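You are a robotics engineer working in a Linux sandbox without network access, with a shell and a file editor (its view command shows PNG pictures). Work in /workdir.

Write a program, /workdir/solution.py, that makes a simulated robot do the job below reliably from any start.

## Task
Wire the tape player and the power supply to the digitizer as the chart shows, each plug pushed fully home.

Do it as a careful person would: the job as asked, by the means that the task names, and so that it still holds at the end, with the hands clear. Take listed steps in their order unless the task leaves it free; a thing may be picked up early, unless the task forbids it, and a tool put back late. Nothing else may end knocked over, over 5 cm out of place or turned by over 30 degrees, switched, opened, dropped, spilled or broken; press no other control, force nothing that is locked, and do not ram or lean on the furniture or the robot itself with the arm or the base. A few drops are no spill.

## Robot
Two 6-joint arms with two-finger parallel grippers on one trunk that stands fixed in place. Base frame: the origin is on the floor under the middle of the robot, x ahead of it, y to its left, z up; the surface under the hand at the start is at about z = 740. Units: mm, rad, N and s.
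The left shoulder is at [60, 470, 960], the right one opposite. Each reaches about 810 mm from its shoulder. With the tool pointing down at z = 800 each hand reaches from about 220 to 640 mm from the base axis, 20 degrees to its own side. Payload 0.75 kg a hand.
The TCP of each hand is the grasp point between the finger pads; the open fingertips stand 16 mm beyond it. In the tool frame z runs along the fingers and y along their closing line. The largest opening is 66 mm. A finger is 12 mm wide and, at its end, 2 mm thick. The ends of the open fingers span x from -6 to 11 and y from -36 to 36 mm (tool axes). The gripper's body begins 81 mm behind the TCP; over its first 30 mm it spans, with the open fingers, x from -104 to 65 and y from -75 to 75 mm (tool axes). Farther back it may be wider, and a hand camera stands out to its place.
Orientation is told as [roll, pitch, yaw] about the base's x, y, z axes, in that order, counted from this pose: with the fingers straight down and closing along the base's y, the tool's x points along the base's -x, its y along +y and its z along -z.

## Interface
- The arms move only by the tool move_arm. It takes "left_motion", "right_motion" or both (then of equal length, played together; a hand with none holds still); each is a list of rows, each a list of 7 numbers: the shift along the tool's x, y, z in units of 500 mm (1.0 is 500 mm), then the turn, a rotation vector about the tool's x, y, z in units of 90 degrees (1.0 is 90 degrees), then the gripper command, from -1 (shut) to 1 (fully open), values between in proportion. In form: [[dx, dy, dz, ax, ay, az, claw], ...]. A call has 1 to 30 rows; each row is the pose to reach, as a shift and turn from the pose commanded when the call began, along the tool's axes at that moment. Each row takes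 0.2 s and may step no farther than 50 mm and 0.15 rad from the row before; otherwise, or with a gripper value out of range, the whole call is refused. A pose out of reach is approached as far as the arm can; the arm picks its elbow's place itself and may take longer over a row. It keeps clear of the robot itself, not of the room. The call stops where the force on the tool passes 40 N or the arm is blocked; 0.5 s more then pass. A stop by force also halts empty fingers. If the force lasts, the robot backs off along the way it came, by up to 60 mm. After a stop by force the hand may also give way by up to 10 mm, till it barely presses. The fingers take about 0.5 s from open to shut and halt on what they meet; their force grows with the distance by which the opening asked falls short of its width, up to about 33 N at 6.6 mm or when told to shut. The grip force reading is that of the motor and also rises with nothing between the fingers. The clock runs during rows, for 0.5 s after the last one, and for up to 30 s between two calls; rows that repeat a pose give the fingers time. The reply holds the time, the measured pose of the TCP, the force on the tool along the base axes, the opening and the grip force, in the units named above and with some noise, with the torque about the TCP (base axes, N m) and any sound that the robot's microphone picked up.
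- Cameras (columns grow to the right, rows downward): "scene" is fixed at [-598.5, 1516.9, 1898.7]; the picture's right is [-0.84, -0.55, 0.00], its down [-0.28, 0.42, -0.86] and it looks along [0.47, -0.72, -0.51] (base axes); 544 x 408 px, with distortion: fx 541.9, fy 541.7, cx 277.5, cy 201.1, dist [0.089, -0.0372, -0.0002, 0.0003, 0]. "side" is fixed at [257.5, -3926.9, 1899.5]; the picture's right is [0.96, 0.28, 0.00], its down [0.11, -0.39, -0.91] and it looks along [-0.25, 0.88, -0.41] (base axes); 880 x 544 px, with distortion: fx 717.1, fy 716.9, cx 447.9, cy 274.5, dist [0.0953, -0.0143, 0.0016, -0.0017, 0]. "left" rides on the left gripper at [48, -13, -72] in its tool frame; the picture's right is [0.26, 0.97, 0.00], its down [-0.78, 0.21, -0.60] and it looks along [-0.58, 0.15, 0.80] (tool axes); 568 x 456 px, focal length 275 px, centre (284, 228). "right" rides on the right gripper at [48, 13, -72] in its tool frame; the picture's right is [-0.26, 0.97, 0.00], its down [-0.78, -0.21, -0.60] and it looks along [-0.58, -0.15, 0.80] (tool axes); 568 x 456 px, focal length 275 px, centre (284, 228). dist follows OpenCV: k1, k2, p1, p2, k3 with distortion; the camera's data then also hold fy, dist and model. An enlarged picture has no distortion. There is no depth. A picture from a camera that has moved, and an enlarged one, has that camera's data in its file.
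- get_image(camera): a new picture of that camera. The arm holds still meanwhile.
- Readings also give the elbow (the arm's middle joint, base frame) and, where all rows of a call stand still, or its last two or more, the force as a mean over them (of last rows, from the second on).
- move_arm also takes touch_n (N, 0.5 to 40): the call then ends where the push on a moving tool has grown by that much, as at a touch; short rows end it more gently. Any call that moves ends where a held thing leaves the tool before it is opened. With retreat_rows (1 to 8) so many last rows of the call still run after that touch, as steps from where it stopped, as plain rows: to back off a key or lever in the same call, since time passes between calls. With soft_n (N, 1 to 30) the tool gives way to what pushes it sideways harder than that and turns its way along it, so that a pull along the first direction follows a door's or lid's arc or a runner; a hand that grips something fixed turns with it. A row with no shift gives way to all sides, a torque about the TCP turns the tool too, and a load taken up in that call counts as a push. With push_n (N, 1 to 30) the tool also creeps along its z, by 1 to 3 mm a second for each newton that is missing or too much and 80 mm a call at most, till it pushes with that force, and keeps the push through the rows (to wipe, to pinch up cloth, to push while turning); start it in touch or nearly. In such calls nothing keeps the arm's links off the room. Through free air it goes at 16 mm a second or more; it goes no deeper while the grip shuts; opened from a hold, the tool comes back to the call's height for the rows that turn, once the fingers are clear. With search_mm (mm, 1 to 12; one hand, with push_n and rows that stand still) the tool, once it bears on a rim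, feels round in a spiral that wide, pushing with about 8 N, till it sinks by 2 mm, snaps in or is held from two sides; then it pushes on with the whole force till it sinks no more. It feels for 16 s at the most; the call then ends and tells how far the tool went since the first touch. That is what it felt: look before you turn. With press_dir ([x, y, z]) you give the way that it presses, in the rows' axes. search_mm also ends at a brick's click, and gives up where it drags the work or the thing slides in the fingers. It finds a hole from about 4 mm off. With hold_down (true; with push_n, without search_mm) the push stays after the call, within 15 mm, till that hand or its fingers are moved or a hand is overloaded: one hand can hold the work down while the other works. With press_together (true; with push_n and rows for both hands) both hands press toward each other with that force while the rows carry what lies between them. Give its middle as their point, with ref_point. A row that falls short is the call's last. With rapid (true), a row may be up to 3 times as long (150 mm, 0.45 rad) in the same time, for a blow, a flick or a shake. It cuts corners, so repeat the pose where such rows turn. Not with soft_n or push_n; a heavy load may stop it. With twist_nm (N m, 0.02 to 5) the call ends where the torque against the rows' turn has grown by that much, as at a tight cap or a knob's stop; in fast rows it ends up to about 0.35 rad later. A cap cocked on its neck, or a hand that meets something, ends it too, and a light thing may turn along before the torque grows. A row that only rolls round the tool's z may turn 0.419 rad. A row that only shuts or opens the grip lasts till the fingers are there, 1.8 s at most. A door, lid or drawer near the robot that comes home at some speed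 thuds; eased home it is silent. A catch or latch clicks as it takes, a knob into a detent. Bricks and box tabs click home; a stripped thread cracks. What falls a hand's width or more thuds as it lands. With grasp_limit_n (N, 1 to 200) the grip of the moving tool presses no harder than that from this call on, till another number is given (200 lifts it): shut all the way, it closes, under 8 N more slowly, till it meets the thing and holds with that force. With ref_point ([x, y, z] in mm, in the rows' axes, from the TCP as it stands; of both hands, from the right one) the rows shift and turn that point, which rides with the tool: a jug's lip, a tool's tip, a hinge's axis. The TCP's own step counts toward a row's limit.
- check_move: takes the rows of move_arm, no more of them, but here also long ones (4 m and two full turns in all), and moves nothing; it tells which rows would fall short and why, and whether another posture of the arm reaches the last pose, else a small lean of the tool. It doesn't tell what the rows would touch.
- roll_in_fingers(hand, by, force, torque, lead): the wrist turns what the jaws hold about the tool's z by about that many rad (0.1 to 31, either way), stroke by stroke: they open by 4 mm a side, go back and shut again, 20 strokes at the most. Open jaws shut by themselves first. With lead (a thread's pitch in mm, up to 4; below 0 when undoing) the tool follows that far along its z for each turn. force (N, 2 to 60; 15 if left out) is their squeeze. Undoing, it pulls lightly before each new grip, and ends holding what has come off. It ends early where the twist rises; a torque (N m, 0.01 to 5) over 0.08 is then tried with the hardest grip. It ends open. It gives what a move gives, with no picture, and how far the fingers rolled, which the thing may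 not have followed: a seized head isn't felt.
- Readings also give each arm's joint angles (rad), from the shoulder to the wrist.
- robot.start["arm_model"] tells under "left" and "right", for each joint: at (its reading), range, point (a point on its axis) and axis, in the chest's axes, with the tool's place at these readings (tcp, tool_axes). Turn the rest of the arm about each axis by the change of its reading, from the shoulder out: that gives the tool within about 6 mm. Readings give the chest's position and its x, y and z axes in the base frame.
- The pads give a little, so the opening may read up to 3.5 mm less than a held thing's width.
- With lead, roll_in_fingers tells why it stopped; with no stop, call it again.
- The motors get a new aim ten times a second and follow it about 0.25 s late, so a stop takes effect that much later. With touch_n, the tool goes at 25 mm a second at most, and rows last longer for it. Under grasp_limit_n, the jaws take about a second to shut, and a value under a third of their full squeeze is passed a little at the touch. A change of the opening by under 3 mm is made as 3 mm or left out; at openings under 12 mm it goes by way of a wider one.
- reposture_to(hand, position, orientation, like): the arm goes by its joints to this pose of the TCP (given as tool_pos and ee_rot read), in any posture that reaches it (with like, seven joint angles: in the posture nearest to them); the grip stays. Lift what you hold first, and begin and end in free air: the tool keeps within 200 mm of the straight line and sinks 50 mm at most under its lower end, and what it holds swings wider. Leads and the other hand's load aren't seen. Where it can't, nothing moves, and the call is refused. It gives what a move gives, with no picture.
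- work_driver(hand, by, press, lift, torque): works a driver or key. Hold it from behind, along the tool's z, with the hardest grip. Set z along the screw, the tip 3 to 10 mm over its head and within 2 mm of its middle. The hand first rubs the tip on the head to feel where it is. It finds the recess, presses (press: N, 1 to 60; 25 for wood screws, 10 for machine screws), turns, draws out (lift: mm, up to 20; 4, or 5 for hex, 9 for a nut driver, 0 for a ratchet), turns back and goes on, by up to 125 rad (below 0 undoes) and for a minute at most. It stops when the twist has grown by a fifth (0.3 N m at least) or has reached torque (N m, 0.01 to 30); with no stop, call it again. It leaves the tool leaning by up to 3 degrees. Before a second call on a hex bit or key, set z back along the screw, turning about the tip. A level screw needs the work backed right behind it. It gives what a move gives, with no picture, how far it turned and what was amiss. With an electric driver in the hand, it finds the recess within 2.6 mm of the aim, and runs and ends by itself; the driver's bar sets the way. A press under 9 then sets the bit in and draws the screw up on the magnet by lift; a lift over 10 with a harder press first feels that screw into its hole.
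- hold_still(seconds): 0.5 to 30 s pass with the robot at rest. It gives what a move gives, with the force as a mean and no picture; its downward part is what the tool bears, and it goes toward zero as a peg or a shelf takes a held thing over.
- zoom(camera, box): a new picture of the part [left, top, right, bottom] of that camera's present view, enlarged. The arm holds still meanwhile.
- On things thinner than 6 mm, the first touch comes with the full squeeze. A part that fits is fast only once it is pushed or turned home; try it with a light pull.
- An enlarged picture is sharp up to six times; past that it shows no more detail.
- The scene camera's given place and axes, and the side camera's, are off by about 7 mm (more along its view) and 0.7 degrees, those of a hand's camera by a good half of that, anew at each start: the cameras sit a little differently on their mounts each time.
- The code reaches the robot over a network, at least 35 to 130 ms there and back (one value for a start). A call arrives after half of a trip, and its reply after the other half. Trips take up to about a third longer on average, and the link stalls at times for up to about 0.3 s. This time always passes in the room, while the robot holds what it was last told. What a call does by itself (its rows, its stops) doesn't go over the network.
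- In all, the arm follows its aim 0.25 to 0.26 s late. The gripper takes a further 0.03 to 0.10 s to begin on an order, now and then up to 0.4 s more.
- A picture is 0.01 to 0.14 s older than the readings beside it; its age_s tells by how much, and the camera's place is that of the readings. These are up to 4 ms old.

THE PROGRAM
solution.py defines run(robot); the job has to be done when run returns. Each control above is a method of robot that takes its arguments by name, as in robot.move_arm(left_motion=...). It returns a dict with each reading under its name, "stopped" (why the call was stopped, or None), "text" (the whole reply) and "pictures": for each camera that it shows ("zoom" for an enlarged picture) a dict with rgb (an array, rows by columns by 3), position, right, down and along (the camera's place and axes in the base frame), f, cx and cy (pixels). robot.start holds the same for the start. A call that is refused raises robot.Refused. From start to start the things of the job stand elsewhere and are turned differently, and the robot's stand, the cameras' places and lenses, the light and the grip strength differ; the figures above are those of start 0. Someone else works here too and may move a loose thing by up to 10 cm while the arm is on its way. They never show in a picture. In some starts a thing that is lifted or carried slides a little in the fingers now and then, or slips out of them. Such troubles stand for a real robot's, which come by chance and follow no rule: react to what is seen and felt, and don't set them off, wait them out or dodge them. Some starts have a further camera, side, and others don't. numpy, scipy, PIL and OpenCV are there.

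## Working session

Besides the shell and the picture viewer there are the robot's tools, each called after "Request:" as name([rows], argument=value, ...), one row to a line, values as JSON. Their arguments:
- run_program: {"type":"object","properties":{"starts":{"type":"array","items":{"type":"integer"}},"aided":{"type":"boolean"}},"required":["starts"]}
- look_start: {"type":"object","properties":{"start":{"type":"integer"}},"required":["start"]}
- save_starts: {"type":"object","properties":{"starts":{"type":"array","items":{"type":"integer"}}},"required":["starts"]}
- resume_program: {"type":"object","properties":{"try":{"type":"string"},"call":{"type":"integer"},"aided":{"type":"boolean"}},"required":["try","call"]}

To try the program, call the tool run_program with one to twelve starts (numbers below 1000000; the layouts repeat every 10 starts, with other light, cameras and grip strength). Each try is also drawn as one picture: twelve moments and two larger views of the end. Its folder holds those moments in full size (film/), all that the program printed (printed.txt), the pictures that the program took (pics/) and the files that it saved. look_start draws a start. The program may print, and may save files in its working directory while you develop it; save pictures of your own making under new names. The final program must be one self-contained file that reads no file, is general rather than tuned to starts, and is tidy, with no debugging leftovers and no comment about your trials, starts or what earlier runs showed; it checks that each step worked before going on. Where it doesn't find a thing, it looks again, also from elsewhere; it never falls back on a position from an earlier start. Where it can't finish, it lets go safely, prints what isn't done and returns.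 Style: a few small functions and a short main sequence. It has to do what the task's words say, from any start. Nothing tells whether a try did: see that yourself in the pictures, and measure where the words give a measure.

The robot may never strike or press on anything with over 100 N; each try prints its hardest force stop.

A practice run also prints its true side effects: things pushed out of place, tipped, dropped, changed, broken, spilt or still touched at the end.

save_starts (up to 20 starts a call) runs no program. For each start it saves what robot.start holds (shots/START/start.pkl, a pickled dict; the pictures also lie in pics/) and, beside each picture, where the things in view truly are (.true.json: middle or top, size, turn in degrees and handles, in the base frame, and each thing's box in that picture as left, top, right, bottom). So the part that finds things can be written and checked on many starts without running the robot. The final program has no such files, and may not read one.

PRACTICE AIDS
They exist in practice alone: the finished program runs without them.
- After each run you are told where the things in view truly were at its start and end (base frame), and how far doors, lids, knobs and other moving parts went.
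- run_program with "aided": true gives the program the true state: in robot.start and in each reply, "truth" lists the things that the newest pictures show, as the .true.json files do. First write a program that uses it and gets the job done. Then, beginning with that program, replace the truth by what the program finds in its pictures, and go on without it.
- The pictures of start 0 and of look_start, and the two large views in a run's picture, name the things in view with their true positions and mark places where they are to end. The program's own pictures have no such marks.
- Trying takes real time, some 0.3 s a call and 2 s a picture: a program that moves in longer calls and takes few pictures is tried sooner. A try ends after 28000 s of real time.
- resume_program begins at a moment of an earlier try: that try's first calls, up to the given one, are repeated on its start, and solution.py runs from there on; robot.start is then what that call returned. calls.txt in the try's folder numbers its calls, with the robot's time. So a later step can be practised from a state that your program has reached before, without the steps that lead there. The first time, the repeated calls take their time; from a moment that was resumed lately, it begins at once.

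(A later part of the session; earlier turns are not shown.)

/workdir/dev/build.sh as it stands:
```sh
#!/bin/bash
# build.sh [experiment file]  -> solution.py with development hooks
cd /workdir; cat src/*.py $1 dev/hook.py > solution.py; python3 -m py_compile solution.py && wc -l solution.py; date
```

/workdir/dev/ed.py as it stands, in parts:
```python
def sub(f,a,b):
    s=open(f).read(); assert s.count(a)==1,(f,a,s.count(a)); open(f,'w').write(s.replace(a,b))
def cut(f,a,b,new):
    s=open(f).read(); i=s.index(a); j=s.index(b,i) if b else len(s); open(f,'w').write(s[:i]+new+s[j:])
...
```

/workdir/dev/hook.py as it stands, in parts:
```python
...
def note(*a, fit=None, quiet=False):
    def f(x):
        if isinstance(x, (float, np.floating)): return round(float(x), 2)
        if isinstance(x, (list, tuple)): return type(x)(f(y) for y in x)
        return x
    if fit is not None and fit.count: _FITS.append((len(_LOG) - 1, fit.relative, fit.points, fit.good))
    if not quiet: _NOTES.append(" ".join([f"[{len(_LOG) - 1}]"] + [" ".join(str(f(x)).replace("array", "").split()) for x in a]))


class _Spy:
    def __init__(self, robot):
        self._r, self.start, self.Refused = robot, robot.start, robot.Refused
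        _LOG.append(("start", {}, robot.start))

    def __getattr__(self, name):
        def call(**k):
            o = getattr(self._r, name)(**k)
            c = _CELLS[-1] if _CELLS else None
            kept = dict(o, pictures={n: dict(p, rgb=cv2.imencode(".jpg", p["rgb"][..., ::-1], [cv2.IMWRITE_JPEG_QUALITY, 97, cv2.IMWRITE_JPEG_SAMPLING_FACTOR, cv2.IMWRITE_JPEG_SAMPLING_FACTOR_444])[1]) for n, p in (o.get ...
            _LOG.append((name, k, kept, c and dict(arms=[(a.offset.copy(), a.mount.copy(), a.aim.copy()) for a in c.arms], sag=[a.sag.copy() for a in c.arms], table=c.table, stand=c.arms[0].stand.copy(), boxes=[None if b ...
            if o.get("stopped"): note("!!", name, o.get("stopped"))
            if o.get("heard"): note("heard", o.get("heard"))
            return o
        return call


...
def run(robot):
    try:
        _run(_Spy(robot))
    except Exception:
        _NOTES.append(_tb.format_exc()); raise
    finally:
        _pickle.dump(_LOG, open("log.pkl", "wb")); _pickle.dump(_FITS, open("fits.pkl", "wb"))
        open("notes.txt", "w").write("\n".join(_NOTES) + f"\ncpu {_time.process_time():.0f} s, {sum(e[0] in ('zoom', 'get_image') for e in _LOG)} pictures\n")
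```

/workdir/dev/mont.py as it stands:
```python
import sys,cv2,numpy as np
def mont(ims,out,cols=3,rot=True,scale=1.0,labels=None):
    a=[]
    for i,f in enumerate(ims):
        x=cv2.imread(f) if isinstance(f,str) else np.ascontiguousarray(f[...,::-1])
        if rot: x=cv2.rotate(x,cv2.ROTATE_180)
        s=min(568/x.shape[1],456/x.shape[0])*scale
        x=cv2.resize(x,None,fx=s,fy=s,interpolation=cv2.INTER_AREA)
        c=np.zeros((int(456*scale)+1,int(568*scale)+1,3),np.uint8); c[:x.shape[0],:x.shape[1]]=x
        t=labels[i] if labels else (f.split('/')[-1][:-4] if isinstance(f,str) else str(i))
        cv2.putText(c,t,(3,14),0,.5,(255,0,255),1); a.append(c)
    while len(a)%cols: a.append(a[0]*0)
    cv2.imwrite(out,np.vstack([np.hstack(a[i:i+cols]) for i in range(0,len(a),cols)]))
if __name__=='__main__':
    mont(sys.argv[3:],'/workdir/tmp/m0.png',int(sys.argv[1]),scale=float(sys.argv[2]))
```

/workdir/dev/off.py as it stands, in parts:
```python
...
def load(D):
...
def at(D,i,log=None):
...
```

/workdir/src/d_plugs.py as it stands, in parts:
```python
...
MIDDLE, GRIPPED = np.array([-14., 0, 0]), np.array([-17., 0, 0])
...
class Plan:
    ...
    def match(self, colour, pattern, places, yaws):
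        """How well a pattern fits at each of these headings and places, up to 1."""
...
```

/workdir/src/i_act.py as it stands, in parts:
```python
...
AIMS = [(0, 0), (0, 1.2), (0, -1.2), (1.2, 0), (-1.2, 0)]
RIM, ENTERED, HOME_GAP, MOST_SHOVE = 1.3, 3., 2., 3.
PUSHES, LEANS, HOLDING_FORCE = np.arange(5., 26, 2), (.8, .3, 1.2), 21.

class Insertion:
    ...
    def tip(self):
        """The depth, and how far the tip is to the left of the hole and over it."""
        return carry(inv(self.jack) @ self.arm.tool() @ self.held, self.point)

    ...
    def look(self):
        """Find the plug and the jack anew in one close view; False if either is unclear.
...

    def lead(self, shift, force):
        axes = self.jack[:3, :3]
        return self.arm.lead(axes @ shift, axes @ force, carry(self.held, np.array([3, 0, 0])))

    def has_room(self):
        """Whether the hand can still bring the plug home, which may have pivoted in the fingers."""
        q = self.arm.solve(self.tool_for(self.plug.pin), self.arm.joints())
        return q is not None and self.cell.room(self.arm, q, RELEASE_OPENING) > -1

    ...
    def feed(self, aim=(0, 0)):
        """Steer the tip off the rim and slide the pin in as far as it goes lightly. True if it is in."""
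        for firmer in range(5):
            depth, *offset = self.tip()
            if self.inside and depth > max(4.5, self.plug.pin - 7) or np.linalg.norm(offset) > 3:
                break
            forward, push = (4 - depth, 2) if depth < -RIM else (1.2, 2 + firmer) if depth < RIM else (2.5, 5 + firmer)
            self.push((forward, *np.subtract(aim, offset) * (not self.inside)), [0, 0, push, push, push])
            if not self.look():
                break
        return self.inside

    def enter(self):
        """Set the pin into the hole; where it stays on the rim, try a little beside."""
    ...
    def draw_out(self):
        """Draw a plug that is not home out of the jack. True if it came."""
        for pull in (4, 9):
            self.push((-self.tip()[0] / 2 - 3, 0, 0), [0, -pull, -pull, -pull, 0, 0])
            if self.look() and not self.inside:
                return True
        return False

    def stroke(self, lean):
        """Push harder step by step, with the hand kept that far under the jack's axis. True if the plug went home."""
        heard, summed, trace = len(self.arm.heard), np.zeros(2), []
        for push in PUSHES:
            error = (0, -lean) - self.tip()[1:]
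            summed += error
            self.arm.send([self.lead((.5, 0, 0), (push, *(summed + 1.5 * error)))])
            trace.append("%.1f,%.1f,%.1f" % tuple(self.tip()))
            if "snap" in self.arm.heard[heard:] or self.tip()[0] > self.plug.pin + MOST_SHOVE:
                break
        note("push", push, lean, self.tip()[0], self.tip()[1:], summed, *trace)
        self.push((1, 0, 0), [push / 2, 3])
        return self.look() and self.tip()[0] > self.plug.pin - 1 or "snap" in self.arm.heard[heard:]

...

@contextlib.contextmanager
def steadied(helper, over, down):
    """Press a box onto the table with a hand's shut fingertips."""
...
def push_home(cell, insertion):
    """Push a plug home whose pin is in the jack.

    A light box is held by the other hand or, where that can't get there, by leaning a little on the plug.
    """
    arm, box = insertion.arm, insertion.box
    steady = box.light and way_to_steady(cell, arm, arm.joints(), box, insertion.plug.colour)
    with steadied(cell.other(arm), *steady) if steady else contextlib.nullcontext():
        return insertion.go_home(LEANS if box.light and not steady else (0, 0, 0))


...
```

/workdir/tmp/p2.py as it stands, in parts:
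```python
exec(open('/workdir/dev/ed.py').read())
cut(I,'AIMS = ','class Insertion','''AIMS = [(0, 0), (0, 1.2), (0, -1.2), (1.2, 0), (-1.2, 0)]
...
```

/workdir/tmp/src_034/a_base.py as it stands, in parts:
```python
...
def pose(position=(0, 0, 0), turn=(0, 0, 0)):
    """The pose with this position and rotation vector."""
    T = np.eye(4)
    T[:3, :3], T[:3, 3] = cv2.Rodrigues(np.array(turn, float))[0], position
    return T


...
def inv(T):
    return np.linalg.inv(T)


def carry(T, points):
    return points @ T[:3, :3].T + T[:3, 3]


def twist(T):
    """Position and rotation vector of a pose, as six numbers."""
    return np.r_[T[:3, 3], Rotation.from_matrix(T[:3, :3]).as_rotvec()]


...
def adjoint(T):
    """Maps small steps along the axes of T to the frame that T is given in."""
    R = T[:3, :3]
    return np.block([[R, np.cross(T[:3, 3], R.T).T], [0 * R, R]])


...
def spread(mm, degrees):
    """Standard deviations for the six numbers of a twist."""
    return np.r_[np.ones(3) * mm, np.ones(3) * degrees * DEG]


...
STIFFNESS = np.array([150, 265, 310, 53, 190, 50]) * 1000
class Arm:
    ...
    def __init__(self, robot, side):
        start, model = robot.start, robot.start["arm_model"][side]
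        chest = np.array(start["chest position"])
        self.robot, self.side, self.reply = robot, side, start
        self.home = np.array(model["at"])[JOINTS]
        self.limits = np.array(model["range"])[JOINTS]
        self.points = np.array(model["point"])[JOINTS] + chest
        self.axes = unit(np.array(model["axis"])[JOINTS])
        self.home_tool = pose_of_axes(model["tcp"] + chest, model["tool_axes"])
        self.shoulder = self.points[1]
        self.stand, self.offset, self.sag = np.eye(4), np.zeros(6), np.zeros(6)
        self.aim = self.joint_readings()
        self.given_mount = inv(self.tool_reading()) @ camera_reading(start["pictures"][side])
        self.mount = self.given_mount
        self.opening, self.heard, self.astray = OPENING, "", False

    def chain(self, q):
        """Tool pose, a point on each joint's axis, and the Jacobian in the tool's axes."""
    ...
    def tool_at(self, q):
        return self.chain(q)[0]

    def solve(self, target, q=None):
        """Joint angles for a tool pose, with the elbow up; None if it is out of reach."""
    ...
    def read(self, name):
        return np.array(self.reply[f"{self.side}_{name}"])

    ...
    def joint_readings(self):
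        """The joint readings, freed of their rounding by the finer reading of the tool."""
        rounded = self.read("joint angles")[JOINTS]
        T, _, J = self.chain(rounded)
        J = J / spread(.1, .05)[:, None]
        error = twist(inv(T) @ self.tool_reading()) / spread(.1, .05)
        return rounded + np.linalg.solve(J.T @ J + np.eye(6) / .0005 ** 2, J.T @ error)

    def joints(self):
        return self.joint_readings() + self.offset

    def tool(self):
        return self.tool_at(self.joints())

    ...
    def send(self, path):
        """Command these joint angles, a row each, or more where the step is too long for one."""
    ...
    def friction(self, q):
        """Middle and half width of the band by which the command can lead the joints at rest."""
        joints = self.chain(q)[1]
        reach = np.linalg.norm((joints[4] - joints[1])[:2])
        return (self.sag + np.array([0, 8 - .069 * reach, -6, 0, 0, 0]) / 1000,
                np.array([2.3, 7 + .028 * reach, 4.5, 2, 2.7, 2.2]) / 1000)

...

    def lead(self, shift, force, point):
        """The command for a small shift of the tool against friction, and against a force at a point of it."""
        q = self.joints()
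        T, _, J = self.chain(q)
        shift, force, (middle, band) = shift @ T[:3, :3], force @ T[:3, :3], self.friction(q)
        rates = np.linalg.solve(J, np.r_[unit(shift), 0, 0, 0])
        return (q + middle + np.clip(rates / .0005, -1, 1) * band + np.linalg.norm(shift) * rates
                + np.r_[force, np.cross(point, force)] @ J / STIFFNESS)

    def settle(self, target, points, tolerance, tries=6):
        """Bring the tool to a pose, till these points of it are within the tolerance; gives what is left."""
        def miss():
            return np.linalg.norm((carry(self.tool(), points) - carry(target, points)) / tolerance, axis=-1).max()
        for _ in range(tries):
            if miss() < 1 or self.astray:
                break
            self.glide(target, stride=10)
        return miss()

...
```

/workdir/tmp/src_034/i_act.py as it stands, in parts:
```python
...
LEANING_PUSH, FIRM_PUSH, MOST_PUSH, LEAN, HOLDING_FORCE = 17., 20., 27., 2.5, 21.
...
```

```bash
cd /workdir && cat > dev/ang2.py <<'EOF'
"ang2.py RUNDIR from to: per look: depth | plug yaw,pitch | plug in hand: slip x,z, pivot | hand pitch vs jack | encoder-frame jack drift z,pitch"
exec(open('/workdir/dev/off.py').read())
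D=sys.argv[1]; F=pickle.load(open(D+'/fits.pkl','rb')); a,b=int(sys.argv[2]),int(sys.argv[3]); log=pickle.load(open(D+'/log.pkl','rb'))
N=[l for l in open(D+'/notes.txt').read().split('\n') if re.match(r'\[\d+\] (tip|push|JOB|heard|AGAIN)',l)]
h0=None
for l in N:
    i=int(re.match(r'\[(\d+)',l)[1])
    if not a<=i<=b: continue
    k=l.split()[1]
    if k=='tip':
        f=[x for x in F if x[0]==i]; cell,v=at(D,i,log); arm=v.arm
        held,jack=arm.mount@f[-2][1],arm.tool()@arm.mount@f[-1][1]
        if h0 is None: h0,j0=held,jack
        R=inv(f[-1][1])@f[-2][1]; x=R[:3,0]; t=[float(x) for x in re.findall(r'-?\d+\.?\d*',l)][1:4]
        dh=inv(h0)@held; g=carry(dh,GRIPPED)-GRIPPED; H=inv(f[-1][1])@inv(arm.mount)@h0; dj=twist(inv(j0)@jack)/spread(1,1)
        print(f'{i} d{t[0]:5.1f} z{t[2]:4.1f}| ang {np.degrees(x[1]):4.1f} {np.degrees(x[2]):4.1f} | inhand {g[0]:4.1f} {g[2]:4.1f} piv {np.degrees(dh[2,0]):4.1f} yaw {np.degrees(dh[1,0]):4.1f}| hand y,z {carry(H,GRIPPED)[1]:4.1f} {carry(H,GRIPPED)[2]:4.1f} p{np.degrees(H[2,0]):4.1f}| jack {dj[0]:4.1f} {dj[1]:4.1f} {dj[2]:4.1f} p{-dj[4]:4.1f} yaw{dj[5]:4.1f}')
    elif k=='push': print(' P',l[:200])
    elif k=='heard': print(' SNAP')
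    else: print(l[:60]); h0=None
EOF
python3 dev/ang2.py runs/037_start35 878 985; python3 dev/ang2.py runs/037_start30 145 235
```

```text
[878] JOB yellow [598. 130.7 749.4] left 24.0 tape player
892 d-12.6 z-0.5| ang  0.3 -0.5 | inhand  0.0 -0.0 piv -0.0 yaw  0.0| hand y,z -0.3 -0.3 p-0.5| jack -0.0  0.0  0.0 p-0.0 yaw 0.0
897 d -2.8 z 1.4| ang -0.2  0.1 | inhand -0.1  0.1 piv  0.2 yaw  0.0| hand y,z  0.1  1.2 p-0.1| jack -0.1 -0.3  0.3 p 0.0 yaw 0.0
902 d -3.5 z-0.4| ang  0.1 -0.0 | inhand -0.1  0.0 piv  0.2 yaw  0.0| hand y,z  0.2 -0.5 p-0.2| jack -0.0 -0.2  0.3 p 0.1 yaw 0.0
904 d  2.8 z 0.1| ang -0.0 -0.1 | inhand -0.1  0.0 piv  0.5 yaw -0.1| hand y,z  0.1  0.1 p-0.6| jack -0.1 -0.1  0.2 p 0.1 yaw 0.1
906 d  4.0 z 0.0| ang  0.2 -1.0 | inhand -0.4  0.2 piv -0.3 yaw  0.1| hand y,z  0.1  0.3 p-0.8| jack  0.2 -0.3  0.3 p 0.1 yaw 0.0
908 d  6.7 z 0.1| ang  0.1 -1.0 | inhand -0.5  0.3 piv -0.2 yaw -0.0| hand y,z  0.0  0.3 p-0.8| jack  0.1 -0.1  0.2 p 0.1 yaw-0.0
910 d  8.2 z 0.0| ang  0.1 -1.6 | inhand -0.6  0.4 piv -0.4 yaw -0.0| hand y,z  0.1  0.4 p-1.1| jack  0.2 -0.1  0.3 p 0.1 yaw 0.1
 P [921] push 25.0 0 12.02 [-0.1 0.1] [ 0.7 -0.7] 8.3,-0.1,-0.1 8.3,-0.1,-0.0 8.3,-0.1,0.0 8.3,-0.1,0.1 8.5,-0.1,-0.1 9.1,0.1,0.2 9.7,0.1,0.1 9.9,0.0,0.2 9.9,-0.1,-0.1 10.9,-0.3,0.3 12.0,-0.1,0.1
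923 d 11.9 z-0.1| ang  0.4 -2.5 | inhand -0.6  0.2 piv -0.7 yaw -0.2| hand y,z -0.2  0.9 p-1.8| jack  0.2 -0.1  0.2 p 0.1 yaw 0.1
925 d  3.1 z 0.0| ang  0.8 -2.4 | inhand -0.6  0.3 piv -0.3 yaw  0.0| hand y,z -0.2  1.0 p-2.1| jack  0.1 -0.1  0.4 p 0.1 yaw 0.1
927 d -4.1 z-3.7| ang  0.7 -2.6 | inhand -0.3  0.1 piv  0.2 yaw -0.0| hand y,z -0.0 -2.5 p-2.8| jack  0.1 -0.3  0.2 p 0.1 yaw 0.1
928 d -3.9 z-3.6| ang  0.7 -2.5 | inhand -0.3  0.1 piv  0.3 yaw -0.0| hand y,z  0.0 -2.3 p-2.8| jack -0.0 -0.3  0.1 p 0.1 yaw 0.1
933 d -3.3 z-0.4| ang -0.1  0.0 | inhand -0.3  0.1 piv  0.4 yaw -0.0| hand y,z -0.0 -0.5 p-0.4| jack -0.2 -0.4  0.2 p 0.2 yaw 0.1
935 d  2.8 z 0.2| ang -0.2  0.0 | inhand -0.3  0.0 piv  0.7 yaw -0.1| hand y,z  0.2  0.1 p-0.6| jack  0.2 -0.2  0.3 p 0.2 yaw 0.1
937 d  4.2 z-0.2| ang  0.1 -1.3 | inhand -0.6  0.3 piv -0.4 yaw  0.1| hand y,z  0.1  0.3 p-0.9| jack  0.3 -0.3  0.2 p 0.2 yaw 0.0
939 d  5.5 z 0.1| ang  0.1 -1.2 | inhand -0.7  0.3 piv -0.1 yaw  0.0| hand y,z  0.0  0.4 p-1.1| jack  0.1 -0.1  0.3 p 0.2 yaw 0.1
941 d  7.4 z 0.2| ang  0.1 -1.5 | inhand -0.7  0.3 piv -0.4 yaw -0.1| hand y,z  0.0  0.8 p-1.1| jack  0.2 -0.2  0.2 p 0.2 yaw 0.0
 P [952] push 25.0 0 9.52 [-0.1 0.2] [ 0.4 -2.1] 7.5,0.0,0.1 7.4,-0.0,0.2 7.5,0.0,0.2 7.8,0.0,0.3 8.0,-0.0,0.3 8.4,-0.0,0.1 8.6,-0.1,0.2 8.6,-0.1,0.1 8.8,-0.1,0.1 9.2,-0.1,0.3 9.5,-0.1,0.2
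954 d  9.2 z-0.1| ang  1.0 -2.9 | inhand -0.8  0.3 piv -0.6 yaw -0.1| hand y,z -0.5  1.2 p-2.3| jack  0.3 -0.2  0.4 p 0.2 yaw 0.1
956 d  0.2 z-0.7| ang  1.3 -2.8 | inhand -0.5  0.2 piv -0.1 yaw  0.1| hand y,z -0.7  0.6 p-2.7| jack  0.2 -0.2  0.2 p 0.2 yaw 0.1
957 d  0.3 z-0.6| ang  1.2 -2.7 | inhand -0.4  0.1 piv  0.0 yaw  0.1| hand y,z -0.6  0.7 p-2.7| jack  0.1 -0.2  0.1 p 0.2 yaw 0.1
960 d -3.3 z 0.2| ang -0.1  0.1 | inhand -0.3  0.1 piv  0.1 yaw  0.1| hand y,z  0.1  0.1 p 0.1| jack -0.1 -0.2  0.2 p 0.2 yaw 0.2
962 d  2.8 z 0.2| ang -0.1  0.1 | inhand -0.4 -0.0 piv  0.3 yaw  0.0| hand y,z  0.2  0.1 p-0.2| jack  0.1 -0.2  0.5 p 0.2 yaw 0.1
964 d  3.6 z 0.1| ang -0.0 -1.2 | inhand -0.7  0.2 piv -0.8 yaw  0.1| hand y,z  0.1  0.6 p-0.4| jack  0.1 -0.1  0.1 p 0.2 yaw 0.1
966 d  4.6 z 0.1| ang -0.0 -1.8 | inhand -0.7  0.2 piv -1.2 yaw  0.1| hand y,z  0.2  0.9 p-0.6| jack  0.0 -0.1  0.3 p 0.2 yaw 0.2
968 d  5.5 z 0.1| ang  0.0 -2.4 | inhand -0.8  0.2 piv -1.7 yaw  0.0| hand y,z  0.1  1.2 p-0.7| jack -0.1 -0.2  0.2 p 0.2 yaw 0.2
970 d  7.0 z-0.0| ang  0.1 -3.9 | inhand -0.8  0.0 piv -3.0 yaw -0.1| hand y,z  0.0  2.0 p-0.9| jack -0.1 -0.2  0.2 p 0.2 yaw 0.1
 P [981] push 25.0 0 8.25 [-0.4 0.5] [-0.5 1. ] 7.1,0.0,-0.0 7.1,0.0,-0.0 7.3,0.1,-0.0 7.2,0.1,-0.2 7.3,0.1,-0.1 7.3,0.2,-0.1 7.5,0.2,-0.2 7.5,0.1,-0.2 7.7,-0.1,-0.0 7.8,-0.2,0.0 8.2,-0.4,0.5
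983 d  7.1 z-0.2| ang  1.1 -5.2 | inhand -2.9 -0.7 piv -4.0 yaw  0.1| hand y,z -0.5  3.3 p-1.2| jack  0.2 -0.2  0.6 p 0.2 yaw 0.1
[145] JOB black [421.1 56.8 745.5] right 16.0 digitizer
164 d-13.4 z-1.7| ang -0.5 -0.1 | inhand -0.0  0.0 piv -0.0 yaw -0.0| hand y,z  0.1 -1.7 p-0.1| jack -0.0  0.0  0.0 p 0.0 yaw 0.0
169 d -2.9 z-0.5| ang  0.2  0.1 | inhand  0.0 -0.1 piv  0.2 yaw -0.1| hand y,z  0.3 -0.5 p-0.2| jack -0.8  0.5  0.7 p 0.0 yaw-0.2
171 d  2.6 z-0.7| ang  0.4  0.4 | inhand  0.2 -0.3 piv  0.7 yaw  0.0| hand y,z -0.2 -0.6 p-0.2| jack -0.4  0.0  0.6 p 0.0 yaw-0.1
173 d  3.9 z-0.7| ang  0.4  0.5 | inhand  0.3 -0.4 piv  0.9 yaw  0.0| hand y,z -0.2 -0.5 p-0.4| jack -0.6  0.2  0.6 p 0.0 yaw-0.1
175 d  5.2 z-0.6| ang  0.5  0.7 | inhand  0.3 -0.4 piv  1.3 yaw  0.0| hand y,z -0.2 -0.5 p-0.6| jack -0.3  0.1  0.5 p-0.0 yaw-0.1
 P [186] push 17.0 0 12.99 [-0.9 1.7] [0.1 4.3] 6.4,0.1,-0.8 6.2,-0.1,-0.8 6.4,-0.0,-0.9 6.5,0.1,-0.8 6.7,0.1,-0.7 8.9,-0.2,0.3 13.0,-0.9,1.7
188 d  6.8 z-0.8| ang  1.0 -3.0 | inhand  0.3 -0.8 piv -2.9 yaw  0.3| hand y,z -0.4  1.5 p-0.2| jack  5.9 -0.8  0.7 p-0.0 yaw 1.7
190 d -0.8 z-0.0| ang  1.0 -3.7 | inhand  0.4 -1.0 piv -3.5 yaw  0.0| hand y,z  1.1  2.6 p-0.1| jack  5.9 -1.0  0.5 p-0.0 yaw 1.7
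191 d -0.9 z-0.1| ang  0.8 -4.0 | inhand  0.3 -0.9 piv -3.9 yaw -0.0| hand y,z  1.0  2.7 p-0.2| jack  5.9 -1.0  0.5 p 0.0 yaw 1.8
195 d -3.9 z 0.1| ang -0.1  0.1 | inhand  0.3 -0.8 piv -3.8 yaw -0.1| hand y,z -0.1  0.9 p 3.8| jack  6.1 -1.2  0.5 p 0.0 yaw 1.8
197 d  2.0 z-0.6| ang  0.4 -0.6 | inhand  0.1 -0.7 piv -4.7 yaw  0.2| hand y,z -0.2  0.3 p 4.1| jack  6.1 -0.9  0.7 p 0.0 yaw 1.8
199 d  3.2 z-0.7| ang  0.8 -0.0 | inhand  0.5 -1.1 piv -4.1 yaw  0.2| hand y,z -0.4  0.4 p 4.1| jack  5.9 -1.1  0.6 p 0.0 yaw 1.8
201 d  5.6 z-0.7| ang  1.2  0.4 | inhand  0.6 -1.2 piv -3.7 yaw  0.2| hand y,z -0.4  0.3 p 4.1| jack  6.0 -0.7  0.3 p 0.0 yaw 1.8
 P [209] push 19.0 0 14.49 [-0.6 1.9] [1.2 2.2] 5.8,-0.1,-0.7 5.9,-0.1,-0.7 6.1,-0.1,-0.7 6.3,-0.0,-0.5 7.0,-0.1,-0.4 9.2,-0.3,0.2 12.1,-0.3,1.2 14.5,-0.6,1.9
211 d  7.5 z-1.2| ang  0.3 -3.4 | inhand  0.7 -1.5 piv -8.7 yaw  0.1| hand y,z -0.1  1.8 p 5.4| jack 13.1 -1.4  0.6 p 0.0 yaw 3.8
213 d -0.8 z-1.0| ang  0.2 -3.3 | inhand  0.1 -1.0 piv -8.7 yaw -0.2| hand y,z  1.2  1.6 p 5.4| jack 13.1 -1.4  0.6 p 0.1 yaw 3.9
214 d -0.9 z-0.9| ang  0.1 -3.4 | inhand -0.0 -0.9 piv -8.8 yaw -0.2| hand y,z  1.2  1.7 p 5.4| jack 13.1 -1.3  0.6 p 0.1 yaw 3.9
219 d -3.8 z-0.7| ang  0.0 -0.1 | inhand  0.1 -1.0 piv -8.6 yaw -0.2| hand y,z  0.4  0.3 p 8.5| jack 13.0 -1.5  0.5 p 0.1 yaw 4.0
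221 d  3.5 z-0.0| ang  0.3 -0.5 | inhand  0.5 -0.8 piv -8.8 yaw  0.2| hand y,z  0.0  0.9 p 8.4| jack 13.1 -1.1  0.6 p 0.1 yaw 4.0
223 d  5.7 z-0.7| ang -0.1 -1.5 | inhand  0.4 -1.0 piv -9.7 yaw  0.0| hand y,z  0.2  1.0 p 8.2| jack 12.9 -1.2  0.6 p 0.1 yaw 4.1
 P [231] push 19.0 0 14.57 [-0.9 1.4] [2. 0.2] 5.8,-0.1,-0.7 5.7,-0.1,-0.5 6.1,-0.1,-0.6 6.1,-0.0,-0.5 7.8,-0.5,0.5 9.5,-0.5,1.1 11.1,-0.6,1.2 14.6,-0.9,1.4
233 d  6.8 z-1.5| ang -2.1 -8.8 | inhand  1.3 -0.8 piv -16.7 yaw  0.2| hand y,z  0.9  3.2 p 8.1| jack 21.3 -1.5  0.6 p 0.0 yaw 6.4
```

```bash
cd /workdir && cp -r src tmp/src_037 && cat dev/ed.py && cat > tmp/p1.py <<'EOF'
exec(open('/workdir/dev/ed.py').read())
sub(A,'''            self.aim = self.joint_readings()
            raise Trouble''','''            self.aim, self.astray = self.joint_readings(), True
            raise Trouble''')
cut(A,'    def lead(self, shift, force, point):','    def settle(','''    def jacobian(self, point):
        """How a point of the tool moves, and the tool turns, with each joint; in the base's axes."""
        T, _, J = self.chain(self.joints())
        return adjoint(pose(carry(T, np.zeros(3)) - carry(T, point))) @ np.kron(np.eye(2), T[:3, :3]) @ J

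    def stiffness(self, way, point):
        """The force, in N a mm, with which a point of the tool resists along this way."""
        return 1 / ((way @ self.jacobian(point)[:3]) ** 2 / STIFFNESS).sum()

    def lead(self, shift, force, point, turn=(0, 0, 0)):
        """The command for a small shift and turn of a point of the tool, against friction and against a force there."""
        q, J = self.joints(), self.jacobian(point)
        change, (middle, band) = np.linalg.solve(J, np.r_[shift, turn]), self.friction(q)
        edge = np.clip(change / np.linalg.norm(shift) / .0005, -1, 1)
        return q + middle + edge * band + change + force @ J[:3] / STIFFNESS

''')
sub(I,'''PUSHES, LEANS, HOLDING_FORCE = np.arange(5., 26, 2), (.8, .3, 1.2), 21.''','''MOST_PUSH, HOLDING_FORCE = 23., 21.''')
sub(I,"HOME_GAP, MOST_SHOVE = 1.3, 3., 2., 3.","HOME_GAP, MOST_SHOVE = 1.3, 3., 2., 15.")
cut(I,'    def lead(self, shift, force):','    def has_room','''    def lead(self, shift, force, turn=(0, 0, 0)):
        axes = self.jack[:3, :3]
        return self.arm.lead(axes @ shift, axes @ force, carry(self.held, GRIPPED), axes @ turn)

''')
cut(I,'    def stroke(self, lean):','@contextlib.contextmanager\ndef steadied','''    def slant(self, pin):
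        """The shift and turn of the hand that would set the plug straight behind a pin with this offset.

        The plug pivots between the pads, so the hand need not turn about their line.
        """
        tool = inv(self.jack) @ self.arm.tool()
        turn = np.cross((tool @ self.held)[:3, 0], (1, 0, 0))
        return pin - carry(tool @ self.held, GRIPPED)[1:], turn - tool[:3, 1] * (turn @ tool[:3, 1])

    def stroke(self, slides):
        """Push in small steps, and harder only while the plug is straight and stuck. True if it went home."""
        heard, start, push, side, trace = len(self.arm.heard), self.jack, 4., np.zeros(2), []
        fine = np.clip(1.5 * self.arm.stiffness(start[:3, 0], carry(self.held, GRIPPED)), .7, 2) if slides else 2
        seen, home = self.tip(), False
        for _ in range(45):
            depth, (aside, turn) = self.tip()[0], self.slant(seen[1:])
            side += aside - np.clip(aside, -.3, .3)
            self.arm.send([self.lead((.8, *aside), (push, *side), turn)])
            trace.append("\\n   F%.1f %s d%.1f e%s" % (push, side, self.tip()[0], self.slant(seen[1:])[0]))
            trace[-1] += " R%.0f" % (self.arm.read("force") @ -self.jack[:3, 0])
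            snapped = "snap" in self.arm.heard[heard:]
            if abs(self.tip()[0] - seen[0]) > .7 and not snapped:
                jack = self.jack
                if not self.look():
                    break
                seen = self.tip()
                push -= 2 * ((inv(jack) @ self.jack)[0, 3] > 1)
                trace[-1] += " SEEN %s ang %s box %s" % (seen, np.degrees((inv(self.jack) @ self.arm.tool() @ self.held)[1:3, 0]), (twist(inv(start) @ self.jack) / spread(1, 1))[[0, 1, 5]])
            elif self.tip()[0] < depth + .4 and np.linalg.norm(self.slant(seen[1:])[0]) < .6:
                push += 2 if push < 8 else fine
            home = snapped or seen[0] > self.plug.pin - .3
            if home or push > MOST_PUSH or (inv(start) @ self.jack)[0, 3] > MOST_SHOVE:
                break
        note("push", push, fine, self.tip()[0], home, *trace)
        self.push((1, 0, 0), [push / 2, 3])
        return self.look() and self.tip()[0] > self.plug.pin - 1 or "snap" in self.arm.heard[heard:]

    def go_home(self, slides):
        """Push till the plug is heard to snap or seen to be home; after a vain stroke it is set in anew."""
        return self.stroke(slides) or self.draw_out() and self.enter() and self.stroke(slides)


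''')
sub(I,"insertion.go_home(LEANS if box.light and not steady else (0, 0, 0))","insertion.go_home(box.light and not steady)")
sub(I,"if self.inside and depth > max(4.5, self.plug.pin - 7) or np","if self.inside or np")
EOF
python3 tmp/p1.py && python3 - <<'EOF'
s=open('/workdir/dev/hook.py').read()
if '_LIMIT' not in s:
    s=s.replace('''            if o.get("heard"): note("heard", o.get("heard"))
''','''            if o.get("heard"): note("heard", o.get("heard"))
            if o.get("clock", 0) > globals().get("_LIMIT", 1600): raise _Late()
''').replace('class _Spy:','class _Late(BaseException):\n    pass\n\n\nclass _Spy:').replace('''    except Exception:
        _NOTES''','''    except _Late:
        print("cut short")
    except Exception:
        _NOTES''').replace('''" ".join(str(f(x)).replace("array", "").split())''','''(x if isinstance(x, str) else " ".join(str(f(x)).replace("array", "").split()))''')
    open('/workdir/dev/hook.py','w').write(s)
EOF
cat > tmp/e20.py <<'EOF'
_LIMIT = 620
def way_to_steady(*a): return None
EOF
cat > tmp/t.py <<'EOF'
exec(open('/workdir/dev/off.py').read())
cell,v=at('runs/037_start35',910); arm=v.arm
p=np.array([5.,-3,20]); q=arm.joints(); J=arm.jacobian(p)
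for k in range(6):
    d=np.eye(6)[k]*1e-5; print((carry(arm.tool_at(q+d),p)-carry(arm.tool_at(q),p))/1e-5-J[:3,k], end=' ')
print(arm.stiffness(cell.player.frame[:3,0],p))
EOF
python3 tmp/t.py; dev/build.sh tmp/e20.py
```

```text
def sub(f,a,b):
    s=open(f).read(); assert s.count(a)==1,(f,a,s.count(a)); open(f,'w').write(s.replace(a,b))
def cut(f,a,b,new):
    s=open(f).read(); i=s.index(a); j=s.index(b,i) if b else len(s); open(f,'w').write(s[:i]+new+s[j:])
A,B,C,D_,F,G,H,I,Z=['/workdir/src/'+x+'.py' for x in('a_base','b_vision','c_boxes','d_plugs','f_cell','g_survey','h_plan','i_act','z_main')]
[-0.  0. -0.] [-0.  0.  0.] [-0.  0.  0.] [ 0. -0.  0.] [-0.  0.  0.] [ 0. -0.  0.] 1.5691787696944524
1915 solution.py
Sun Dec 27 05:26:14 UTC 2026
```

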